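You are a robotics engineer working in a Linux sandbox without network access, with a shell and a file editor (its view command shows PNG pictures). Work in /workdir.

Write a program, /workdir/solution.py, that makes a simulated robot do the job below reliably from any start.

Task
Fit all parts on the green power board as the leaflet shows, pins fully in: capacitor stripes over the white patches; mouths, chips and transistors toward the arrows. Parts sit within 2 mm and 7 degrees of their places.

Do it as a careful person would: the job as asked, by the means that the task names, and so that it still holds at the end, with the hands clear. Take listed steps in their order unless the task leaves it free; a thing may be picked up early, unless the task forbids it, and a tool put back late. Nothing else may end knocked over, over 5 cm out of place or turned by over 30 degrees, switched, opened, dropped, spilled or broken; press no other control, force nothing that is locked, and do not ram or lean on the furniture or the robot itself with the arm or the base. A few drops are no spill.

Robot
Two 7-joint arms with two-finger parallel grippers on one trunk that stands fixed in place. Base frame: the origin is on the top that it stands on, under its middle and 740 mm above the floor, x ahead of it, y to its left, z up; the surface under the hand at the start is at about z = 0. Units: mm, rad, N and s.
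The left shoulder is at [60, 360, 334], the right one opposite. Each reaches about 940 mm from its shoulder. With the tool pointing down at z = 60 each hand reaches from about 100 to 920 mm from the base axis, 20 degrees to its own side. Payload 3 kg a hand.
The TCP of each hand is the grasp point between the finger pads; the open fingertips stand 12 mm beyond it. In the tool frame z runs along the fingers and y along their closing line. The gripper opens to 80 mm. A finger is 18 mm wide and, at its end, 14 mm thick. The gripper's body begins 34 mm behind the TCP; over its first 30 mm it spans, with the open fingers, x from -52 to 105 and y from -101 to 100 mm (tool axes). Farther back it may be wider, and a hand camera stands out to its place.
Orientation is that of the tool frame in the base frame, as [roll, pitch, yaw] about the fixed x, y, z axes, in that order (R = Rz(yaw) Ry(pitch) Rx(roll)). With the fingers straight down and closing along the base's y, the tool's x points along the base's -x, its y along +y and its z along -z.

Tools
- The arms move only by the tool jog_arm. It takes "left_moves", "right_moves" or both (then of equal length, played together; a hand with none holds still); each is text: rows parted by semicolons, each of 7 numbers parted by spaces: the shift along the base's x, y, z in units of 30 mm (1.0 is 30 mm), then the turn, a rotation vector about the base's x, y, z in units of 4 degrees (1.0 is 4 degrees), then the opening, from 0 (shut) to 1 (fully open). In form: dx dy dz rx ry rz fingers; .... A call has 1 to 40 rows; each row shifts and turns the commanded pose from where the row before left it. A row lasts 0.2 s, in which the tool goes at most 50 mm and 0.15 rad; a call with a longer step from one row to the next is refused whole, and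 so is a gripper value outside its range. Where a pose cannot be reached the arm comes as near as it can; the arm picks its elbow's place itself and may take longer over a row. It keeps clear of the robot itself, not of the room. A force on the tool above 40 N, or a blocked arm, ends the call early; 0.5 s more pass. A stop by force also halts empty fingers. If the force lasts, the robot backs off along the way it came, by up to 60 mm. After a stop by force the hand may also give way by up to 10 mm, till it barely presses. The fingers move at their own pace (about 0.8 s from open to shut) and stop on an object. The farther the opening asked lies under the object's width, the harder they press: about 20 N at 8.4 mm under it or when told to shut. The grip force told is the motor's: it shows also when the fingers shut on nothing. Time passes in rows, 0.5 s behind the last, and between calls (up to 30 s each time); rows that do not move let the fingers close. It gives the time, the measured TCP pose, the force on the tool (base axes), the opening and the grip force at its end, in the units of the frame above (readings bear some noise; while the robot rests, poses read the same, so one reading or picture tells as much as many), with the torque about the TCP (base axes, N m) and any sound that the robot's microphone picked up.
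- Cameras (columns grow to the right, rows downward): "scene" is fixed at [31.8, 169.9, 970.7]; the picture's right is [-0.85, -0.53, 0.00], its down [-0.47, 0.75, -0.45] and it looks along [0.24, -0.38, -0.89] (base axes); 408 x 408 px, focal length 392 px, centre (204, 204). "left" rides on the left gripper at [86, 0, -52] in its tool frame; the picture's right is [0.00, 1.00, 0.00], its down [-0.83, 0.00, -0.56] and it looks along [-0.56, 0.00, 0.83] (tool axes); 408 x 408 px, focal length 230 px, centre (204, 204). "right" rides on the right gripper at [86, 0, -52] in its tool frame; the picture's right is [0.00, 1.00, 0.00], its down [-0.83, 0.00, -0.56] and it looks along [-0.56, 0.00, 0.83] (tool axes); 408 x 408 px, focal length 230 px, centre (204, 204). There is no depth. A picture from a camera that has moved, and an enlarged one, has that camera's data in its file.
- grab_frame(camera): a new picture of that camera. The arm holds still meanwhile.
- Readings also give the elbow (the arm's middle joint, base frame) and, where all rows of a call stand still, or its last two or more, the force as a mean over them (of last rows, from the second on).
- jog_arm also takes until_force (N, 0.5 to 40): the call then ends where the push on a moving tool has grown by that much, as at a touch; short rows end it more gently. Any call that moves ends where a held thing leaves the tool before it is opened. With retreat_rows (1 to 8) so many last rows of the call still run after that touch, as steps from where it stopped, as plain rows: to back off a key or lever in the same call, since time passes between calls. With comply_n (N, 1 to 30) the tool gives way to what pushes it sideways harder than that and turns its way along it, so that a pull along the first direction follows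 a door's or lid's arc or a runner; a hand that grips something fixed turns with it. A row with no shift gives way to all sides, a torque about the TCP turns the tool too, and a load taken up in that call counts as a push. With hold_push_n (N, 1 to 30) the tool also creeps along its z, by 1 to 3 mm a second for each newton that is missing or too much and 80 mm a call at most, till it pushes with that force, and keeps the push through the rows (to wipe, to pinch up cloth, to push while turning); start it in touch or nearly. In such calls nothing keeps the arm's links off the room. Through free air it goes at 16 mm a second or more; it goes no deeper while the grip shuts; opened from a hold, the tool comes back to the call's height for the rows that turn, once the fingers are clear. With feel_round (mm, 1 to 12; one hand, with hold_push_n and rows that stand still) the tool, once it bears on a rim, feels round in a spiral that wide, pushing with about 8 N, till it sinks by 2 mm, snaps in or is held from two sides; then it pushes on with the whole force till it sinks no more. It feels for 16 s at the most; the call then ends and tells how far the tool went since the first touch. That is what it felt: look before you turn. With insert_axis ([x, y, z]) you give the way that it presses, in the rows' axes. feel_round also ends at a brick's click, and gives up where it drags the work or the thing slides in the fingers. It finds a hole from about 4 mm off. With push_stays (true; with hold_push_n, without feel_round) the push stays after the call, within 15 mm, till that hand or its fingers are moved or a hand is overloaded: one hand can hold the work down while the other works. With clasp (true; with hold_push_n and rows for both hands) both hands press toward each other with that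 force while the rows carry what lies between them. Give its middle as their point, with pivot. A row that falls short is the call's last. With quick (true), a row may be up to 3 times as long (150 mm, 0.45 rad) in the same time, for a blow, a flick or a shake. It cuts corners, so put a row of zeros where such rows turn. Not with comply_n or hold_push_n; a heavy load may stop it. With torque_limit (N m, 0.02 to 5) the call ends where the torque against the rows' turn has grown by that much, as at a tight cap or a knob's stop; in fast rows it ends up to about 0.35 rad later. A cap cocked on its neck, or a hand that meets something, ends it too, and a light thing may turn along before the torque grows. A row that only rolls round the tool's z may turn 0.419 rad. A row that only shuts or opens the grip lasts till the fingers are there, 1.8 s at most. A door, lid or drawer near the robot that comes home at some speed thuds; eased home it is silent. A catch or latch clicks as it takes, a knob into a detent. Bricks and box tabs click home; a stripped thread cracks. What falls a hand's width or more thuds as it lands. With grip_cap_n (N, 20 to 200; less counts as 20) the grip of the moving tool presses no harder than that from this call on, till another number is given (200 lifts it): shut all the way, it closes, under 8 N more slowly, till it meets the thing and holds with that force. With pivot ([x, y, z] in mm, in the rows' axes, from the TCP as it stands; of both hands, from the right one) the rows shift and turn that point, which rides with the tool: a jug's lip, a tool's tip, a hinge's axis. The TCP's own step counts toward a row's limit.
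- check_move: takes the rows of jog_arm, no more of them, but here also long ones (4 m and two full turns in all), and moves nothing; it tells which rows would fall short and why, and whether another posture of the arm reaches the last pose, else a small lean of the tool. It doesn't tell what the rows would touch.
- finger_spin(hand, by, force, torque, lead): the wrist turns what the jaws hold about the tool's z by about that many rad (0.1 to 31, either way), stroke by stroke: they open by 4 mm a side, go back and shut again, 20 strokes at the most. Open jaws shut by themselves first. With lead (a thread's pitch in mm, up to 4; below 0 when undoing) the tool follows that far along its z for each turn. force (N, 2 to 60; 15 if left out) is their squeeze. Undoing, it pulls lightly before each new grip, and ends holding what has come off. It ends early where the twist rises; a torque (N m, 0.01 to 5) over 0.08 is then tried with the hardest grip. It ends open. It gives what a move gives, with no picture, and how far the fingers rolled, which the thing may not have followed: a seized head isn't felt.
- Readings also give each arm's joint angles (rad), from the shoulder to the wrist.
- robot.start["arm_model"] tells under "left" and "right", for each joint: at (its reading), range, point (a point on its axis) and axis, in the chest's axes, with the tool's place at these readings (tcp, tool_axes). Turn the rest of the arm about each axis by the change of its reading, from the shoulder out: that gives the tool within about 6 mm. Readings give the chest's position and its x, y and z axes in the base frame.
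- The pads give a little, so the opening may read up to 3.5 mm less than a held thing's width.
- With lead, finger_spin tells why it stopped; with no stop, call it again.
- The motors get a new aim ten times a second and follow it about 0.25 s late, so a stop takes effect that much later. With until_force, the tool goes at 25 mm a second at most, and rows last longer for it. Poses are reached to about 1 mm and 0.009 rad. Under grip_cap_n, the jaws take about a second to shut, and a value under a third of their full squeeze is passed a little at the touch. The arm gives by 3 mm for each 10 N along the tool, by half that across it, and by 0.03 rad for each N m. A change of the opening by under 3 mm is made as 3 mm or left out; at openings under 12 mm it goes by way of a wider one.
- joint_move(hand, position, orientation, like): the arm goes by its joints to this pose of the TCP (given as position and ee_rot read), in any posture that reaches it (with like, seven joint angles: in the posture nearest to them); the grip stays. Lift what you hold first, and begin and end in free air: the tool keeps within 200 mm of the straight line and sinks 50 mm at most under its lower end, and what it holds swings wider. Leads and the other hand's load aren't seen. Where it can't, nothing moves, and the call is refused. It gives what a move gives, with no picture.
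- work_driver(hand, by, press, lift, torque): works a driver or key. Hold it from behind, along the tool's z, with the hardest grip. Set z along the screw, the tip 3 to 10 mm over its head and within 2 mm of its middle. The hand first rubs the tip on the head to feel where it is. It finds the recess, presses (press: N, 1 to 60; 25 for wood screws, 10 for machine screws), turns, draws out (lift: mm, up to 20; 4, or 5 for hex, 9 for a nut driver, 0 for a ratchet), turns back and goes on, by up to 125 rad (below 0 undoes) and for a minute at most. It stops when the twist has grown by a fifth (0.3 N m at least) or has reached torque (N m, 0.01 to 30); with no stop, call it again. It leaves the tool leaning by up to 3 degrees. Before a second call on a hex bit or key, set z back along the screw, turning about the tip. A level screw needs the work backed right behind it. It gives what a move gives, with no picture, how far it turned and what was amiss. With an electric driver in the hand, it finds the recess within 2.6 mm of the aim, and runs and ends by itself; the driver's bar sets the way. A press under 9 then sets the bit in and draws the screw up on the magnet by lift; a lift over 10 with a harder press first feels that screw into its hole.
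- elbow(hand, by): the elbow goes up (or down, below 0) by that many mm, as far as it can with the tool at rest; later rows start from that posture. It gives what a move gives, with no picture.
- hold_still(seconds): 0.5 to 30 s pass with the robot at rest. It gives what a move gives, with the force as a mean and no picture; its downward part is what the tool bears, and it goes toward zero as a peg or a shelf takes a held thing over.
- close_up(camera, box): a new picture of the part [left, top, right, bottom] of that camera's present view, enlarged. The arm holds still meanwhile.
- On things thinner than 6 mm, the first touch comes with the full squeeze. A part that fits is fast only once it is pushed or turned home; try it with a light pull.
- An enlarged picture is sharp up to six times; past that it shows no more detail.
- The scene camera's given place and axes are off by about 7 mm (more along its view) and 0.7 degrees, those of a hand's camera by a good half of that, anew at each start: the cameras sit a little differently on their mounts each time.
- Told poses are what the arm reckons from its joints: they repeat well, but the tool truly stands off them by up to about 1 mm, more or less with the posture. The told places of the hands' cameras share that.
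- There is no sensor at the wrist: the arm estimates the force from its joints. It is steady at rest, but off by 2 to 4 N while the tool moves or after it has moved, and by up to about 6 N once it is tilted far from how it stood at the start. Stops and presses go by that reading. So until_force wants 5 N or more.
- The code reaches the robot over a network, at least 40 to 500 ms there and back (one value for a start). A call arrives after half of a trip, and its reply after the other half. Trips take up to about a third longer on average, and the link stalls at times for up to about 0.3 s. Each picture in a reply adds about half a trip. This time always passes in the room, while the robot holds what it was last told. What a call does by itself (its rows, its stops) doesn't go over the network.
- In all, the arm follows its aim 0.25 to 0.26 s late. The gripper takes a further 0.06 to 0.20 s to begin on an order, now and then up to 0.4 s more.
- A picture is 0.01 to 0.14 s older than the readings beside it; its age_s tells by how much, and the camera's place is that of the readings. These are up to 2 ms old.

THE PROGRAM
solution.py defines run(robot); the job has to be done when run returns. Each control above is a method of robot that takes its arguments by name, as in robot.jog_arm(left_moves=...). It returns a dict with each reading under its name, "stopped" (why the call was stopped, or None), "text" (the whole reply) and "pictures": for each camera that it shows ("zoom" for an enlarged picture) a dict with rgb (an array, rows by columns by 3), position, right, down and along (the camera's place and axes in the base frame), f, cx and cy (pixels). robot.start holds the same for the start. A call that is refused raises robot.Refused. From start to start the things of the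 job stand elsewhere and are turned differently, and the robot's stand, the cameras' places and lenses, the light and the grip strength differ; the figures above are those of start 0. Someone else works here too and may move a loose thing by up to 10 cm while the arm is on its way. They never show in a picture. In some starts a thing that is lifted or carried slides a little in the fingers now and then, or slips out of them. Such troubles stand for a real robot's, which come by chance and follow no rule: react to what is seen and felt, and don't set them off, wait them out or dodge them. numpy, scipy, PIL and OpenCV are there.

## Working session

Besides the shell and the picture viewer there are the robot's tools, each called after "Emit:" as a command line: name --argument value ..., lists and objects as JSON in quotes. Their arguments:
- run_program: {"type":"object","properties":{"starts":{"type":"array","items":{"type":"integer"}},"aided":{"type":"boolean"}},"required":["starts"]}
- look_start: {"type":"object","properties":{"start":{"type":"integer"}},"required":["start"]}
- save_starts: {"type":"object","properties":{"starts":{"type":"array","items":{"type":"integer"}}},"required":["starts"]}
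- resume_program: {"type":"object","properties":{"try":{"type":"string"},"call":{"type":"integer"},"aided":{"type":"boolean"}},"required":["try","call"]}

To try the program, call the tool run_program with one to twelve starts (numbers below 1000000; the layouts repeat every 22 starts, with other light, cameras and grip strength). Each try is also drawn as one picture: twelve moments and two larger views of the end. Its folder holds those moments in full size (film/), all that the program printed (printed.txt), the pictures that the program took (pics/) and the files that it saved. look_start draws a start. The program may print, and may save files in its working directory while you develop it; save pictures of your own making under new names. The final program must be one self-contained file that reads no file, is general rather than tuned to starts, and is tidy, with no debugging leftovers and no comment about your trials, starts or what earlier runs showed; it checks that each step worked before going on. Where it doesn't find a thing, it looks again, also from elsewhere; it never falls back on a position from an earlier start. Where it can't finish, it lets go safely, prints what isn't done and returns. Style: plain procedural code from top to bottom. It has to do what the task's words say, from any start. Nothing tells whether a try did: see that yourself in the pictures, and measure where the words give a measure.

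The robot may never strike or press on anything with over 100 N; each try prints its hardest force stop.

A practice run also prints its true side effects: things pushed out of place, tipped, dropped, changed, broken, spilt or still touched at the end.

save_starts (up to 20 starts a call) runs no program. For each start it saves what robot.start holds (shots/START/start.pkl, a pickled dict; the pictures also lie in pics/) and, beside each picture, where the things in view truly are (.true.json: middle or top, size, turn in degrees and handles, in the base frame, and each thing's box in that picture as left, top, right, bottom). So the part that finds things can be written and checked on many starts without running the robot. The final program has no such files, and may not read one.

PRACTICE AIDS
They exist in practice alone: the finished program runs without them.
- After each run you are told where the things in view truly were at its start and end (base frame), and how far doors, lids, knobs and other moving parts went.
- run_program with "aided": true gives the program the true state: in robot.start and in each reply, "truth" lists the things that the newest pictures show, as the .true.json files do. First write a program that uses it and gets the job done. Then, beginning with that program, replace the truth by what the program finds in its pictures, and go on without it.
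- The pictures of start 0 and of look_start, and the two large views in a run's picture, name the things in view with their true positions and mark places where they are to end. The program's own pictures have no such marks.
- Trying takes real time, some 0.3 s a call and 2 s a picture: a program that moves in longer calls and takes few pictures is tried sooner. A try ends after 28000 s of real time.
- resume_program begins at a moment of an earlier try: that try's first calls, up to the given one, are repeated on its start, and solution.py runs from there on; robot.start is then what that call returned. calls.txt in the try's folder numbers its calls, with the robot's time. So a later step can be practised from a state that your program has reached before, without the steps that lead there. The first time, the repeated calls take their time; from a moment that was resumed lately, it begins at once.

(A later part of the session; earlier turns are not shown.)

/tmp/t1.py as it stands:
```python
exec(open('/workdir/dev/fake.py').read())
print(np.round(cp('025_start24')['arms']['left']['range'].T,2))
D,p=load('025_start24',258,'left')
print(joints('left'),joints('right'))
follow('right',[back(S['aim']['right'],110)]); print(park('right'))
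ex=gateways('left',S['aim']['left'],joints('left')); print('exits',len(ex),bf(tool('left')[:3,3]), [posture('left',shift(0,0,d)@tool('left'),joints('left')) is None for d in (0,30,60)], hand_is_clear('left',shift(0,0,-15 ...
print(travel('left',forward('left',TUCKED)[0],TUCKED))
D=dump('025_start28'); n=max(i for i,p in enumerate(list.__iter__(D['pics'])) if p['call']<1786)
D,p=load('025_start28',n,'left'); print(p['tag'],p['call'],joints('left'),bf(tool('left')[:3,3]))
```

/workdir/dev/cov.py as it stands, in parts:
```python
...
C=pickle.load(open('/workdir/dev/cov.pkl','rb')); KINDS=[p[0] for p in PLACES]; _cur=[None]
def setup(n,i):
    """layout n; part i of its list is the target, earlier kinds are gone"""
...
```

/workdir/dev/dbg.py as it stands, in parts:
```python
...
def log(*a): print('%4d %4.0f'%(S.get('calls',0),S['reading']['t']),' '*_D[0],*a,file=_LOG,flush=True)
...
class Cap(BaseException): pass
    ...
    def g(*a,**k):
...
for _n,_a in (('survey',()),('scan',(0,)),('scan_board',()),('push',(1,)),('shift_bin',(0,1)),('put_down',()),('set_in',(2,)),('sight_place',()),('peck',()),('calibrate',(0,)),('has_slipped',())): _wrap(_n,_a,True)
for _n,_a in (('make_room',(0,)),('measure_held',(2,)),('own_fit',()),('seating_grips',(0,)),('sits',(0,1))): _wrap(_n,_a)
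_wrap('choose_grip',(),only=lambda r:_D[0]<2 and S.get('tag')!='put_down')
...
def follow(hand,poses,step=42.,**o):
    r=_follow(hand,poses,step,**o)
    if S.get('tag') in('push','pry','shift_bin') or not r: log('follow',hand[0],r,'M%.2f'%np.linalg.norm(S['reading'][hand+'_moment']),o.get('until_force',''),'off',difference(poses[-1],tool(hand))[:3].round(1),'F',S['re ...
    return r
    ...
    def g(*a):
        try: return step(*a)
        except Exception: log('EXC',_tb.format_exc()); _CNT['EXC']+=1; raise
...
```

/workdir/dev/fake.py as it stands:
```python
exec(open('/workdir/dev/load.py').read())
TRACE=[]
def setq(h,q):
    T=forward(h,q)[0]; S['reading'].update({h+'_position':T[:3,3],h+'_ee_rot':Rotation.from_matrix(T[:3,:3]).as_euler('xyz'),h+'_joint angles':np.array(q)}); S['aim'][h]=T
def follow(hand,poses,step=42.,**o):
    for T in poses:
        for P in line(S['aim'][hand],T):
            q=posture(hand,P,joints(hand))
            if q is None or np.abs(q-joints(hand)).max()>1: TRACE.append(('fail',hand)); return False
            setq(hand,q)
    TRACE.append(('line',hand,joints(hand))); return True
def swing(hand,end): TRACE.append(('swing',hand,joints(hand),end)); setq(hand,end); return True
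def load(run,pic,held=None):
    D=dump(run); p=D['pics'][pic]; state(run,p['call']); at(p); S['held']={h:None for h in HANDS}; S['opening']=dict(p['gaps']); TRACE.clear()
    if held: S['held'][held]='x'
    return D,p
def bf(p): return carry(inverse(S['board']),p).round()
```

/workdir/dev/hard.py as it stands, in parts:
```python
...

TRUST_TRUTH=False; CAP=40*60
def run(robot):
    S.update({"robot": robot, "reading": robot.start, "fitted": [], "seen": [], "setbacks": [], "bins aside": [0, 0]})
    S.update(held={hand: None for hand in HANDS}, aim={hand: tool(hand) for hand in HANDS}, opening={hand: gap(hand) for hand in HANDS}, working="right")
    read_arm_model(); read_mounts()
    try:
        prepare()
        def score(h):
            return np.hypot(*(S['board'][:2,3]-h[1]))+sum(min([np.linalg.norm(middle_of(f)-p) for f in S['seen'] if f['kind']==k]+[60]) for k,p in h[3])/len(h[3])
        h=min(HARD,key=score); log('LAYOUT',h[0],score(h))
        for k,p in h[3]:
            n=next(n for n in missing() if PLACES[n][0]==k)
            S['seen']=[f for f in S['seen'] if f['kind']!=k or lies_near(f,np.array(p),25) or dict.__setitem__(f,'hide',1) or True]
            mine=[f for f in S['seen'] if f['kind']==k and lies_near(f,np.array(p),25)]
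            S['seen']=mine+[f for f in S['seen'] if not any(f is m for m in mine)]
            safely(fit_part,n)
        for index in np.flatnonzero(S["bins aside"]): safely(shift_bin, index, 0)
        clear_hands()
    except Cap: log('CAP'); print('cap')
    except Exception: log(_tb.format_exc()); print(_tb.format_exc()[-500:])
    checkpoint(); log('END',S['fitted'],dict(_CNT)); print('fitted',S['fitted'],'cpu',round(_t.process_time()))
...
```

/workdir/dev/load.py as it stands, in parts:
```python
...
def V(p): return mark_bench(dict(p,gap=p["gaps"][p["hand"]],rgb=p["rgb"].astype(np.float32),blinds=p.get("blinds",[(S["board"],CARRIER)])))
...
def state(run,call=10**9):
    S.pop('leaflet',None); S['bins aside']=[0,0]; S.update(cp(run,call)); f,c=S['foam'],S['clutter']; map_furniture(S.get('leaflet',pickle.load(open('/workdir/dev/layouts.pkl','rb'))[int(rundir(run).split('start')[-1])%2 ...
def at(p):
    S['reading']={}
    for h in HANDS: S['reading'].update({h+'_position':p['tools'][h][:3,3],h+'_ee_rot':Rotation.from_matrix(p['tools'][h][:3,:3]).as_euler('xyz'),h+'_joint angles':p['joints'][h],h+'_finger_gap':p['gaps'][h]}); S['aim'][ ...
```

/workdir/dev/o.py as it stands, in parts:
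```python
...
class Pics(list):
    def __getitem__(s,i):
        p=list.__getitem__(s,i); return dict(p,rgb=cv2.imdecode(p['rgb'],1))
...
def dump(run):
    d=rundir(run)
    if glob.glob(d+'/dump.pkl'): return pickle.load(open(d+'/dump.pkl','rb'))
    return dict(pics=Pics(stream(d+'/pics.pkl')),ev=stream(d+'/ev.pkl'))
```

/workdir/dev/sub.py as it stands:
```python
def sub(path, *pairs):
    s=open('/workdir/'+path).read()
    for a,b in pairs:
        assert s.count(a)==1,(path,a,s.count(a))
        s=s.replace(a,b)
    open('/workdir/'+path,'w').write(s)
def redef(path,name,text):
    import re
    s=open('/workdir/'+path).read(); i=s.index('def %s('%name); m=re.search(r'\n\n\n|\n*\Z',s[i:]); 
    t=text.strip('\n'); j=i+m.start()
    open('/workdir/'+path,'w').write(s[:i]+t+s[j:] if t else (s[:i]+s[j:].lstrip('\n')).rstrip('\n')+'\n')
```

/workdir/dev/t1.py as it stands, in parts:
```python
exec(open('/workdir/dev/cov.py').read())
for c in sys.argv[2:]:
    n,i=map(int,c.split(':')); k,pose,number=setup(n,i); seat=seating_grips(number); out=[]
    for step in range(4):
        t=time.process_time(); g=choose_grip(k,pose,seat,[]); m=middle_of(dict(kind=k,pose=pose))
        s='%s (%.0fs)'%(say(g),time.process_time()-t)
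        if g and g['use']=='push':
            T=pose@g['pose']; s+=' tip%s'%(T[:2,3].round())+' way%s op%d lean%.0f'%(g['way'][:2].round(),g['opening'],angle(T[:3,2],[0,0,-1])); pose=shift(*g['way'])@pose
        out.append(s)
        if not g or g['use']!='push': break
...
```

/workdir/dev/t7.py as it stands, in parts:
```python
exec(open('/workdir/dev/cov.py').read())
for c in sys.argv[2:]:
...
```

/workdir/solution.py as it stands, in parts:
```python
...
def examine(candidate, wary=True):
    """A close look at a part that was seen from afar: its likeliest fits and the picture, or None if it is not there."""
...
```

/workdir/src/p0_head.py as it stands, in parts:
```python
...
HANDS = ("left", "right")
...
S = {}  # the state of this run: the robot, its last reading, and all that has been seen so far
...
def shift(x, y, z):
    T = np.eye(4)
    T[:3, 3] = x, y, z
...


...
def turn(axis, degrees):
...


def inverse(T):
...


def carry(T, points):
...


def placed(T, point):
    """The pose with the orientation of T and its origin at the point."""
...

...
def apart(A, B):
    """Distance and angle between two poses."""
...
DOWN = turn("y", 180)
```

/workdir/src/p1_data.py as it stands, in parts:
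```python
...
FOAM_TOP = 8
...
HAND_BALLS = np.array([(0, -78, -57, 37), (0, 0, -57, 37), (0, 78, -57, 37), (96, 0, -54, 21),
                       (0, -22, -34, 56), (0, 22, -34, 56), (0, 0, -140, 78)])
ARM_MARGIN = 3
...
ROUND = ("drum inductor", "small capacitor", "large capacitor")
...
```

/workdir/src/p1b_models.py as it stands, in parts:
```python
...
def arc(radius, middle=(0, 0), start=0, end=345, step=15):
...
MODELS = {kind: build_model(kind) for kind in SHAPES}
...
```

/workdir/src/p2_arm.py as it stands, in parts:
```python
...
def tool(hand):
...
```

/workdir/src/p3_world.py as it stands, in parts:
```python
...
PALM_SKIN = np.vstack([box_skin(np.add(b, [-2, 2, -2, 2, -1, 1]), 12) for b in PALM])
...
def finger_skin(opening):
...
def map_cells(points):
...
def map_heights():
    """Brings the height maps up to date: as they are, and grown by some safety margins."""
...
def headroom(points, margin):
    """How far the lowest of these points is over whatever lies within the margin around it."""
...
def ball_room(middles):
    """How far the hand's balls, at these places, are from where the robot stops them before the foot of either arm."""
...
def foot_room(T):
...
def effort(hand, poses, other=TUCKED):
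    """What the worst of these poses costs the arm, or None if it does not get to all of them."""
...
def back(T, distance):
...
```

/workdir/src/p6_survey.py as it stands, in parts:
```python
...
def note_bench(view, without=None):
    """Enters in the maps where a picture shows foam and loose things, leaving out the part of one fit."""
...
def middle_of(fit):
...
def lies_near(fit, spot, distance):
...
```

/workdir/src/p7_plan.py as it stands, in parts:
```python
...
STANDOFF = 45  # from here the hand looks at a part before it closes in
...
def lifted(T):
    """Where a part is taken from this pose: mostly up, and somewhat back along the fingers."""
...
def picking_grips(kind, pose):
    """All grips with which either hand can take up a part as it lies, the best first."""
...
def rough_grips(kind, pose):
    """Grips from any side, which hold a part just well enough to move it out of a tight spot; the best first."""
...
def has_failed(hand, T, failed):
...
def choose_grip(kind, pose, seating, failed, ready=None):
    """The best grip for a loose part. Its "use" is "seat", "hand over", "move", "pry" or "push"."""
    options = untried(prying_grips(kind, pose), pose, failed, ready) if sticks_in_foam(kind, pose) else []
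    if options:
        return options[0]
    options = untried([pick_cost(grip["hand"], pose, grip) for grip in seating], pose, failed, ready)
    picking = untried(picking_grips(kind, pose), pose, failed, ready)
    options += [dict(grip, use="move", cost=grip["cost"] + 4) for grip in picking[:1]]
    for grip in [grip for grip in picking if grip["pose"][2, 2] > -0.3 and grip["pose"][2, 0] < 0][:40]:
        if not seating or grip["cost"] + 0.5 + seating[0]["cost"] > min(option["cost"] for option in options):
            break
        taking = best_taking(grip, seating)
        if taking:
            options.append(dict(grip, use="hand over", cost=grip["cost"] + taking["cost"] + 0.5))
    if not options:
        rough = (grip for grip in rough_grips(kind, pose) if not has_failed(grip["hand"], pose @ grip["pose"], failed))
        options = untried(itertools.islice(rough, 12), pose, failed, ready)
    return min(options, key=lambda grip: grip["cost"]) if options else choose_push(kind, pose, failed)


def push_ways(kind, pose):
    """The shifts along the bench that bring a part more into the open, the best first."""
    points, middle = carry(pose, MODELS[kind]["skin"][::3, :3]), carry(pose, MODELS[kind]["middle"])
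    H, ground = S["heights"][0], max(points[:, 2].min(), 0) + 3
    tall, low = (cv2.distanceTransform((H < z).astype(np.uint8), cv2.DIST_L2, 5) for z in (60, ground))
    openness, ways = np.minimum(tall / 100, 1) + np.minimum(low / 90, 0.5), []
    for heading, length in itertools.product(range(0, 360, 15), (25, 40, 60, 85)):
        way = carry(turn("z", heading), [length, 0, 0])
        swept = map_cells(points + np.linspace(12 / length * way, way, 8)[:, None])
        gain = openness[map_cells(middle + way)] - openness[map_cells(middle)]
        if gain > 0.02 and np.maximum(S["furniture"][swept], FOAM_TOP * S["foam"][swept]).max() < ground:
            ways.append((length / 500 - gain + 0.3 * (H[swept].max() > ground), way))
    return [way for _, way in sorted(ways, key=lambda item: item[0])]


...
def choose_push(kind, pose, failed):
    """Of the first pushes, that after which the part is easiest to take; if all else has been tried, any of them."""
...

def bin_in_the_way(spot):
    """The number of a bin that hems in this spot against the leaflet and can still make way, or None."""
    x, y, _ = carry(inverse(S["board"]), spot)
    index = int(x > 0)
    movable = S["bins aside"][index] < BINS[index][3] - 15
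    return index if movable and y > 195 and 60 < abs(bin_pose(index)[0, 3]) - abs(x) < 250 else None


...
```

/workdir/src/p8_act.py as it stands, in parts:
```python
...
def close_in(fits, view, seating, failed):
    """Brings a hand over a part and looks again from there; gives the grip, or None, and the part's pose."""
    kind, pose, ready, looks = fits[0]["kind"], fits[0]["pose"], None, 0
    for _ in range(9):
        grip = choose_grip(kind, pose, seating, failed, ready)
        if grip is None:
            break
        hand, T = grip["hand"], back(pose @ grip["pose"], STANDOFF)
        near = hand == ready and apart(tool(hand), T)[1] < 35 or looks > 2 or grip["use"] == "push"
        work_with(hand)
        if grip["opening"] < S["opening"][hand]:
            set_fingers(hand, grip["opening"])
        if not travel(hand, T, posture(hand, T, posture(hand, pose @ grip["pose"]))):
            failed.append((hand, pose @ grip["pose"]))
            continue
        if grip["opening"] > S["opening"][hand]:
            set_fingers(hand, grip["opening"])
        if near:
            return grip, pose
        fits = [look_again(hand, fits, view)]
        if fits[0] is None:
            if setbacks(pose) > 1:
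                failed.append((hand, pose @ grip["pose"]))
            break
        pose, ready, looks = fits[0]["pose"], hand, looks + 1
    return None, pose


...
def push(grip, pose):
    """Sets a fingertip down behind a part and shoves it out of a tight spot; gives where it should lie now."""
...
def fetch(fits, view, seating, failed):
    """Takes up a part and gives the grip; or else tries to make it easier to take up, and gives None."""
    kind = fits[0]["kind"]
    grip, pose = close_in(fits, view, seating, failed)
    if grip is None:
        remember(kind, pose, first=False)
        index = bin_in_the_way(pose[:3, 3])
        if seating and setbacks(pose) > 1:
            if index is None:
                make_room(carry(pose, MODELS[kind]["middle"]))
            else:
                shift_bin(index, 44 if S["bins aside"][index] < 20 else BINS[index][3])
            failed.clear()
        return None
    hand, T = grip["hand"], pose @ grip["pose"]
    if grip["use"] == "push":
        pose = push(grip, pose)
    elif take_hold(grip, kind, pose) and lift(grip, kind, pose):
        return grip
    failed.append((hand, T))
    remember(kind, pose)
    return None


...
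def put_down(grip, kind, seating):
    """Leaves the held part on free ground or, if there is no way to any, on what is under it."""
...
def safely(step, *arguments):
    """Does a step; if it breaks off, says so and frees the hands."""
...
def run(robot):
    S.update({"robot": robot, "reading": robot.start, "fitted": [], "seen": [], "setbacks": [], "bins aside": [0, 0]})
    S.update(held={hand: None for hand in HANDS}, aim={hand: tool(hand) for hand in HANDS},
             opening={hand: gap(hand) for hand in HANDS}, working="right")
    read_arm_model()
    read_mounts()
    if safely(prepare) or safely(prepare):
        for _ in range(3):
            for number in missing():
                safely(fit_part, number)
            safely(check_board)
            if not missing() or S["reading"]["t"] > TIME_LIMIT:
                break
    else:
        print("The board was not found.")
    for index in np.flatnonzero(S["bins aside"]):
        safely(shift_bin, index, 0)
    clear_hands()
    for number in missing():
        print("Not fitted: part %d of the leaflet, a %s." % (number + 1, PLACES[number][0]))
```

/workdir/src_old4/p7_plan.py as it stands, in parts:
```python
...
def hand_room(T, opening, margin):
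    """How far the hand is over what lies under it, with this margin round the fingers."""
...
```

```bash
cd /workdir; export OMP_NUM_THREADS=1; cat > /tmp/e.py <<'E'
exec(open('/workdir/dev/sub.py').read())
s=open('src/p7_plan.py').read()
a=s.index('def push_ways('); b=s.index('def bin_in_the_way(')
s=s[:a]+'''def ways_out(kind, pose):
    """The shifts along the bench that bring a part more into the open, the best first."""
    points, middle = carry(pose, MODELS[kind]["skin"][::3, :3]), carry(pose, MODELS[kind]["middle"])
    H, ground = S["heights"][0], max(points[:, 2].min(), 0) + 3
    tall, low = (cv2.distanceTransform((H < z).astype(np.uint8), cv2.DIST_L2, 5) for z in (60, ground))
    openness, ways = np.minimum(tall / 100, 1) + np.minimum(low / 90, 0.5), []
    for heading, length in itertools.product(range(0, 360, 15), (25, 40, 60, 85, 115)):
        way = carry(turn("z", heading), [length, 0, 0])
        swept = map_cells(points + np.linspace(12 / length * way, way, length // 8)[:, None])
        gain = openness[map_cells(middle + way)] - openness[map_cells(middle)]
        rolling = (kind in ROUND) * np.linalg.norm(np.cross(way, pose[:3, 2])) * (abs(pose[2, 2]) < 0.5)
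        if gain > 0.02 and rolling < 45 and np.maximum(S["furniture"][swept], FOAM_TOP * S["foam"][swept]).max() < ground:
            ways.append((length / 500 - gain + rolling / 150 + 0.4 * (H[swept].max() > ground), way))
    return [way for _, way in sorted(ways, key=lambda item: item[0])]


def pressing_hands():
    """The hand in many attitudes, with a fingertip (or both, shut) standing on the origin: pose, opening and cost."""
    for lean, roll, finger, heading in itertools.product((0, -15, -27, 20, 35, 44, 52), (0, -10, 10, -20, 20), (0, 1, -1), range(0, 360, 15)):
        if roll * finger >= 0:
            T, skin = turn("z", heading) @ turn("y", lean) @ turn("x", roll) @ DOWN, finger_skin(80 * abs(finger))
            tip = carry(T, skin[skin[:, 1] * finger <= 0])
            lowest = tip[tip[:, 2] < tip[:, 2].min() + 0.3].mean(0)
            yield shift(*-lowest) @ T, 80 * abs(finger), abs(lean) / 50 + abs(roll) / 12 + abs(finger) / 2


def drags(kind, pose, failed):
    """For each way out of a tight spot, if there is one: how a fingertip can stand on the part to draw it along."""
    points = carry(pose, MODELS[kind]["skin"][:, :3])
    top = points[points[:, 2] > points[:, 2].max() - (0.6 if kind in ROUND else 2.5)]
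    rim = [top[np.argmax(top[:, :2] @ outward)] for outward in arc(1, start=10, step=45)]
    poses, openings, costs = map(np.array, zip(*pressing_hands()))
    skins = np.array([carry(T, np.vstack([finger_skin(opening)[::7], PALM_SKIN[::9]])) for T, opening in zip(poses, openings)])
    balls = np.array([carry(T, HAND_BALLS[:, :3]) for T in poses])
    hands = sorted(HANDS, key=lambda hand: np.linalg.norm(S["arms"][hand]["point"][0] - pose[:3, 3]))
    starts = []
    for spot in [top.mean(0)] + [top.mean(0) + share * (point - top.mean(0)) for point in rim for share in (0.4, 0.75)]:
        spot[2] = points[:, 2].max() - 1
        clear = np.flatnonzero((ball_room(balls + spot) > ARM_MARGIN) & (headroom(skins + spot, 1) > 2))
        starts += [(costs[i] + np.linalg.norm((spot - top.mean(0))[:2]) / 6, i, spot) for i in clear]
    starts = sorted(starts, key=lambda start: start[0])
    numbers, spots = np.array([i for _, i, _ in starts], int), np.reshape([spot for _, _, spot in starts], (-1, 1, 3))

    def options(way):
        clear = np.arange(len(starts))
        for k in (1, 0.5):
            clear = clear[ball_room(balls[numbers[clear]] + spots[clear] + k * way) > ARM_MARGIN]
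            clear = clear[headroom(skins[numbers[clear]] + spots[clear] + k * way, 1) > 2]
        for n, hand in itertools.product(clear[::len(clear) // 150 + 1][:50], hands):
            cost, i, spot = starts[n]
            T = shift(*spot) @ poses[i]
            path = [T, back(T, STANDOFF)] + [shift(*k * way) @ T for k in (0.2, 0.4, 0.7, 1)] + [lifted(shift(*way) @ T)]
            if not has_failed(hand, T, failed) and min(hand_room(P, openings[i], 1) for P in path) > 2:
                work = effort(hand, path)
                if work is not None:
                    yield dict(pose=inverse(pose) @ T, hand=hand, use="drag", way=way, width=0, opening=openings[i], cost=cost + work)

    return filter(None, (next(options(way), None) for way in ways_out(kind, pose)[:60]))


def choose_drag(kind, pose, failed):
    """Of the first drags, that after which the part is easiest to take; if all else has been tried, any of them."""
    options = []
    for option in itertools.islice(drags(kind, pose, failed), 10):
        there = shift(*option["way"]) @ pose
        grip = next(itertools.chain(picking_grips(kind, there), rough_grips(kind, there)), None)
        if grip or sum(apart(pose, other)[0] < 8 for other in S["setbacks"]) > 2:
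            options.append(dict(option, cost=option["cost"] / 2 + (grip["cost"] if grip else 99)))
    return min(options, key=lambda option: option["cost"], default=None)


'''+s[b:]
s=s.replace('choose_push(kind, pose, failed)','choose_drag(kind, pose, failed)').replace('"pry" or "push"','"pry" or "drag"')
open('src/p7_plan.py','w').write(s)
redef('src/p8_act.py','push','''def drag(grip, pose):
    """Presses a fingertip on a part and draws it out of a tight spot; gives where it should lie now."""
    hand, T = grip["hand"], pose @ grip["pose"]
    if follow(hand, [shift(0, 0, 6) @ T], step=8, until_force=9):
        follow(hand, [shift(0, 0, -4) @ T], step=1, until_force=6)
        T = placed(T, [*T[:2, 3], tool(hand)[2, 3] - 1.5])
        follow(hand, [T, shift(*grip["way"]) @ T], step=4, until_force=25)
        pose = shift(*0.8 * (tool(hand) - T)[:2, 3], 0) @ pose
    follow(hand, [shift(0, 0, 6) @ S["aim"][hand], lifted(S["aim"][hand])], step=10)
    return pose
''')
sub('src/p8_act.py',(' or looks > 2 or grip["use"] == "push"',' or looks > 2'),('''grip["use"] == "push":
        pose = push(grip, pose)''','''grip["use"] == "drag":
        pose = drag(grip, pose)'''))
for f in ('dev/dbg.py','dev/t1.py'):
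    t=open(f).read().replace("'push'","'drag'"); open(f,'w').write(t)
E
python3 /tmp/e.py; grep -n "push" src/*.py; cat > /tmp/t.py <<'E'
exec(open('/workdir/dev/fake.py').read())
for run,call in (('031_start44',1293),('031_start53',971),('031_start62',363)):
    D=dump(run); e=min([e for e in D['ev'] if e[0]=='choose_grip'],key=lambda e:abs(e[3]-call)); state(run,e[3]+3); at(list.__getitem__(D['pics'],e[6]-1)); kind,pose=e[1][:2]; S['held']={h:None for h in HANDS}
    S['seen']=[f for f in S['seen'] if not lies_near(f,middle_of(dict(kind=kind,pose=pose)),12)]; note_bench(V(D['pics'][e[6]-1]),dict(kind=kind,pose=pose)); map_heights()
    t=time.process_time(); g=choose_grip(kind,pose,[],[]) if 0 else choose_drag(kind,pose,[]); print(run,kind,g and (g['hand'],g['way'].round(),g['opening'],g['cost'],(pose@g['pose'])[:3,2:].T),time.process_time()-t)
E
(python3 dev/t1.py x 0:12 0:7 19:4 9:11 11:4 2:1 2:18 4:8 8:6 12:7 &  python3 dev/t1.py x 14:16 10:1 10:12 14:12 1:9 12:10 17:2 17:3 17:15 19:3; python3 /tmp/t.py; wait)
```

```text
0:12 control card [  99. -540.    4.] [ 203. -221.    4.] r drag c8.8 (7s) tip[ 155. -478.] way[-22. -82.] op80 lean44 -> r moveR c6.6 (1s)
14:16 large capacitor [ 508. -546.   12.] [309. 188.  12.] r drag c0.9 (6s) tip[ 478. -607.] way[-10.  39.] op80 lean44 -> r hand over c1.1 (1s)
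10:1 film capacitor [ 113. -186.    5.] [ -51. -207.    5.] l drag c2.0 (7s) tip[ 144. -224.] way[-42.  42.] op0 lean29 -> l hand over c2.1 (0s)
0:7 drum inductor [ 127. -527.    9.] [ 191. -194.    9.] r drag c5.0 (11s) tip[ 152. -462.] way[ -58. -100.] op80 lean44 -> r move c6.9 (1s)
10:12 control card [  82. -559.    4.] [ 322. -238.    4.] r drag c9.5 (8s) tip[ 104. -529.] way[ -0. -60.] op80 lean35 -> r moveR c5.9 (2s)
19:4 orange terminal [  59. -542.    7.] [ 356. -211.    7.] r drag c4.9 (8s) tip[  60. -513.] way[-22. -82.] op80 lean52 -> r move c6.1 (1s)
14:12 control card [ 135. -515.    4.] [ 279. -185.    4.] r drag c6.3 (8s) tip[ 162. -495.] way[ 16. -58.] op80 lean44 -> r hand over c4.6 (0s)
9:11 small capacitor [482. 470.   8.] [-408.  162.    8.] l drag c6.6 (14s) tip[494. 450.] way[-28. -28.] op80 lean44 -> l moveR c5.5 (2s)
11:4 orange terminal [ 218. -317.    7.] [  80. -102.    7.] l drag c3.1 (4s) tip[ 215. -395.] way[20. 35.] op80 lean15 -> l move c5.5 (0s)
1:9 small capacitor [492. 213.   8.] [-250.  172.    8.] r drag c0.6 (14s) tip[518. 244.] way[-74. -43.] op80 lean0 -> l move c4.2 (1s)
2:1 film capacitor [ 126. -188.    6.] [  52. -193.    6.] r drag c6.5 (9s) tip[ 146. -198.] way[-16.  58.] op80 lean52 -> l moveR c5.1 (1s)
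12:10 small capacitor [526. 222.   8.] [-259.  207.    8.] l drag c1.1 (13s) tip[492. 336.] way[  30. -111.] op0 lean52 -> l move c4.2 (0s)
2:18 heat sink [ 179. -216.    7.] [  80. -141.    7.] l drag c4.1 (9s) tip[ 190. -279.] way[-30. 111.] op80 lean0 -> l move c6.0 (0s)
17:2 film capacitor [497. 283.   5.] [-220.  178.    5.] l drag c3.0 (10s) tip[512. 319.] way[-60. -60.] op80 lean22 -> l move c6.2 (0s)
17:3 fuse holder [ 398. -102.    6.] [165.  79.   6.] r drag c1.0 (7s) tip[449. -86.] way[-58. -16.] op0 lean0 -> l hand over c1.7 (0s)
4:8 small capacitor [ 441. -572.    8.] [435. 121.   8.] r drag c5.2 (19s) tip[ 485. -561.] way[-39. -10.] op0 lean15 -> r moveR c4.4 (1s)
17:15 large capacitor [434. 218.  12.] [-155.  114.   12.] l drag c0.6 (9s) tip[382. 264.] way[60.  0.] op80 lean15 -> l hand over c1.2 (1s)
19:3 fuse holder [ 421. -167.    6.] [-20. 151.   6.] l drag c0.8 (7s) tip[ 481. -224.] way[-60.  60.] op0 lean35 -> r hand over c2.5 (1s)
8:6 drum inductor [ 511. -493.    9.] [256. 190.   9.] r drag c1.9 (10s) tip[ 548. -502.] way[-82.  22.] op80 lean0 -> r hand over c2.9 (0s)
031_start44 heat sink None 2.05631492
031_start53 small capacitor ('left', array([-52., -30.,   0.]), np.int64(80), np.float64(7.515401492841502), array([[  0.26,   0.  ,  -0.97],
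       [511.92, 446.79,  28.84]])) 12.648333251999999
031_start62 orange terminal None 1.3585695990000026
12:7 drum inductor [  66. -175.    8.] [ 137. -254.    8.] r drag c7.8 (15s) tip[  77. -224.] way[-16.  58.] op0 lean52 -> l moveR c5.8 (3s)
```

```bash
cd /workdir; export OMP_NUM_THREADS=1; cat > /tmp/t.py <<'E'
exec(open('/workdir/dev/fake.py').read())
run,call='031_start44',1293
D=dump(run); e=min([e for e in D['ev'] if e[0]=='choose_grip'],key=lambda e:abs(e[3]-call)); state(run,e[3]+3); at(list.__getitem__(D['pics'],e[6]-1)); kind,pose=e[1][:2]; S['held']={h:None for h in HANDS}
S['seen']=[f for f in S['seen'] if not lies_near(f,middle_of(dict(kind=kind,pose=pose)),12)]; note_bench(V(D['pics'][e[6]-1]),dict(kind=kind,pose=pose)); map_heights()
print(S['arms']['right']['point'][0],[w[:2].round() for w in ways_out(kind,pose)][:8])
for fitted in (S['fitted'],[]):
    S['fitted']=fitted; map_heights()
    for spot in ([179,-349,13],[186,-349,13],[192,-349,13],[195,-349,13],[190,-365,13]):
        ok=[]
        for lean, roll, finger, heading in itertools.product((0, -15, -27,-35, 20, 35, 44, 52,60), (0, -10, 10, -20, 20,-28,28), (0, 1, -1), range(0, 360, 15)):
            if roll*finger<0: continue
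            T, skin = turn("z", heading) @ turn("y", lean) @ turn("x", roll) @ DOWN, finger_skin(80 * abs(finger))
            tip = carry(T, skin[skin[:, 1] * finger <= 0]); T=shift(*spot-tip[tip[:, 2] < tip[:, 2].min() + 0.3].mean(0))@T
            fr=foot_room(T)
            if fr>0 and hand_room(T,80*abs(finger),1)>1: ok.append((lean,roll,finger,heading,round(fr),round(hand_room(T,80*abs(finger),1)),[effort(h,[T,back(T,45)]) is not None for h in HANDS]))
        print(len(fitted),spot,len(ok),ok[:6])
E
python3 /tmp/t.py
```

```text
[  60.24 -360.08  334.1 ] [array([22., 82.]), array([  0., 115.]), array([ 30., 111.]), array([  30., -111.]), array([20., 35.]), array([16., 58.]), array([30., 52.]), array([22., 12.])]
18 [179, -349, 13] 0 []
18 [186, -349, 13] 0 []
18 [192, -349, 13] 2 [(20, -10, -1, 30, 2, 6, [False, False]), (35, 28, 1, 330, 3, 2, [False, False])]
18 [195, -349, 13] 2 [(20, -10, -1, 30, 4, 6, [True, False]), (20, 10, 1, 330, 1, 4, [False, False])]
18 [190, -365, 13] 1 [(20, 10, 1, 330, 1, 8, [False, False])]
0 [179, -349, 13] 27 [(35, 0, 1, 330, 3, 7, [False, False]), (35, 0, -1, 30, 1, 7, [False, False]), (35, -10, -1, 30, 2, 13, [False, False]), (35, 10, 1, 330, 1, 10, [False, False]), (35, 10, 1, 345, 1, 13, [False, False]), (44, -10, -1, 0, 1, 1, [False, False])]
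0 [186, -349, 13] 45 [(-27, -10, -1, 165, 2, 2, [False, False]), (-27, 10, 1, 210, 3, 2, [False, False]), (35, 0, 1, 330, 9, 2, [True, True]), (35, 0, 1, 345, 7, 8, [True, True]), (35, 0, -1, 30, 8, 1, [True, True]), (35, -10, -1, 15, 3, 13, [False, False])]
0 [192, -349, 13] 66 [(-27, -10, -1, 150, 6, 2, [True, False]), (-27, -10, -1, 165, 7, 2, [True, False]), (-27, -10, -1, 180, 3, 2, [False, False]), (-27, 10, 1, 195, 5, 2, [True, False]), (-27, 10, 1, 210, 9, 2, [True, False]), (-27, 10, 1, 225, 2, 2, [False, False])]
0 [195, -349, 13] 82 [(-15, 0, -1, 165, 1, 13, [False, False]), (-15, -10, -1, 165, 1, 13, [False, False]), (-15, 10, 1, 210, 2, 7, [False, False]), (-27, -10, -1, 150, 9, 2, [True, False]), (-27, -10, -1, 165, 10, 2, [True, False]), (-27, -10, -1, 180, 6, 2, [True, False])]
0 [190, -365, 13] 57 [(-27, -10, -1, 150, 7, 2, [False, False]), (-27, -10, -1, 165, 3, 2, [False, False]), (-27, 10, 1, 195, 4, 2, [True, False]), (-27, 10, 1, 210, 5, 2, [True, False]), (-27, -20, -1, 150, 3, 5, [False, False]), (-27, -20, -1, 165, 1, 5, [False, False])]
```

```bash
cd /workdir; export OMP_NUM_THREADS=1; cat > /tmp/e.py <<'E'
exec(open('/workdir/dev/sub.py').read())
redef('src/p8_act.py','make_room','''def move_away(candidate, failed):
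    """Tries to bring a loose part into the open; tells whether it was carried there."""
    found = examine(candidate)
    grip = found and fetch(*found, [], failed)
    if grip:
        put_down(grip, candidate["kind"], [])
    return bool(grip)


def make_room(spot):
    """Moves the nearest other loose part away from a spot."""
    near = [fit for fit in S["seen"] if lies_near(fit, spot, 110) and not lies_near(fit, spot, 12) and not fit["rival"]]
    for candidate in sorted(near, key=lambda fit: np.linalg.norm(middle_of(fit) - spot))[:3]:
        if move_away(candidate, []):
            return


def clear_narrows():
    """Moves what lies between the board and an arm's foot; once the board is filled, no hand would get there."""
    def reach(fit):
        return min(np.linalg.norm((middle_of(fit) - S["arms"][hand]["point"][0])[:2]) for hand in HANDS)

    def in_narrows(fit):
        beside = np.abs(carry(inverse(S["board"]), middle_of(fit))[:2]) - [140, 75]
        return not fit["rival"] and reach(fit) < 160 and np.linalg.norm(np.maximum(beside, 0)) < 90

    failed, tried = [], []
    for _ in range(10):
        parts = [fit for fit in S["seen"] if in_narrows(fit)]
        if parts:
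            candidate = max(parts, key=lambda fit: reach(fit) - 40 * sum(lies_near(fit, spot, 15) for spot in tried))
            tried.append(middle_of(candidate))
            if not move_away(candidate, failed) and sum(lies_near(candidate, spot, 15) for spot in tried) > 1:
                make_room(tried[-1])
''')
sub('src/p8_act.py',('''    if safely(prepare) or safely(prepare):
''','''    if safely(prepare) or safely(prepare):
        safely(clear_narrows)
'''))
sub('src/p7_plan.py',('for share in (0.4, 0.75)]','for share in (0.4, 0.8)]'))
sub('dev/dbg.py',("(('make_room',(0,)),","(('make_room',(0,)),('clear_narrows',()),('move_away',(0,)),"))
E
python3 /tmp/e.py; cat > /tmp/t.py <<'E'
exec(open('/workdir/dev/cov.py').read())
T={0:[12],2:[1],4:[8],8:[6],9:[11],10:[1,12],12:[7,10],14:[12,16],17:[3,15,2],19:[4,3],1:[9],18:[4]}; H=[]
for n,ids in T.items():
    setup(n,0); H.append((n,S['board'][:2,3].round().tolist(),0,[(C[n]['parts'][i]['kind'],middle_of(C[n]['parts'][i]).round().tolist()) for i in ids]))
print(H)
s=open('dev/hard.py').read(); s='HARD=%r\n'%H+s[s.index('\n'):]
s=s.replace("for k,p in h[3]:\n            n=","clear_narrows()\n        for j,(k,p) in enumerate(h[3]):\n            n=").replace("            safely(fit_part,n)","""            if j==0: safely(fit_part,n); continue
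            log('=====',n,k); failed=[]
            for _ in range(5):
                c=next((f for f in S['seen'] if f['kind']==k),None)
                if not c or move_away(c,failed): break
            log('RESULT',n,_)""").replace('CAP=40*60','CAP=22*60')
open('dev/hard.py','w').write(s)
E
python3 /tmp/t.py; ./build.sh dev/dbg.py dev/hard.py; python3 -m pyflakes solution.py 2>&1 | head
```

```text
[(0, [320.0, -337.0], 0, [('control card', [121.0, -458.0, 4.0])]), (2, [320.0, -136.0], 0, [('film capacitor', [142.0, -245.0, 6.0])]), (4, [320.0, -137.0], 0, [('small capacitor', [480.0, -561.0, 8.0])]), (8, [321.0, -237.0], 0, [('drum inductor', [594.0, -515.0, 9.0])]), (9, [320.0, 63.0], 0, [('small capacitor', [511.0, 498.0, 8.0])]), (10, [320.0, -237.0], 0, [('film capacitor', [155.0, -228.0, 5.0]), ('control card', [82.0, -499.0, 4.0])]), (12, [320.0, -38.0], 0, [('drum inductor', [81.0, -233.0, 8.0]), ('small capacitor', [497.0, 333.0, 8.0])]), (14, [321.0, -237.0], 0, [('control card', [120.0, -457.0, 4.0]), ('large capacitor', [518.0, -585.0, 12.0])]), (17, [319.0, 63.0], 0, [('fuse holder', [456.0, -87.0, 6.0]), ('large capacitor', [374.0, 218.0, 12.0]), ('film capacitor', [557.0, 343.0, 5.0])]), (19, [270.0, -187.0], 0, [('orange terminal', [81.0, -460.0, 7.0]), ('fuse holder', [481.0, -228.0, 6.0])]), (1, [320.0, -37.0], 0, [('small capacitor', [566.0, 256.0, 8.0])]), (18, [320.0, -38.0], 0, [('orange terminal', [280.0, -204.0, 7.0])])]
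python3.13: No module named pyflakes
```

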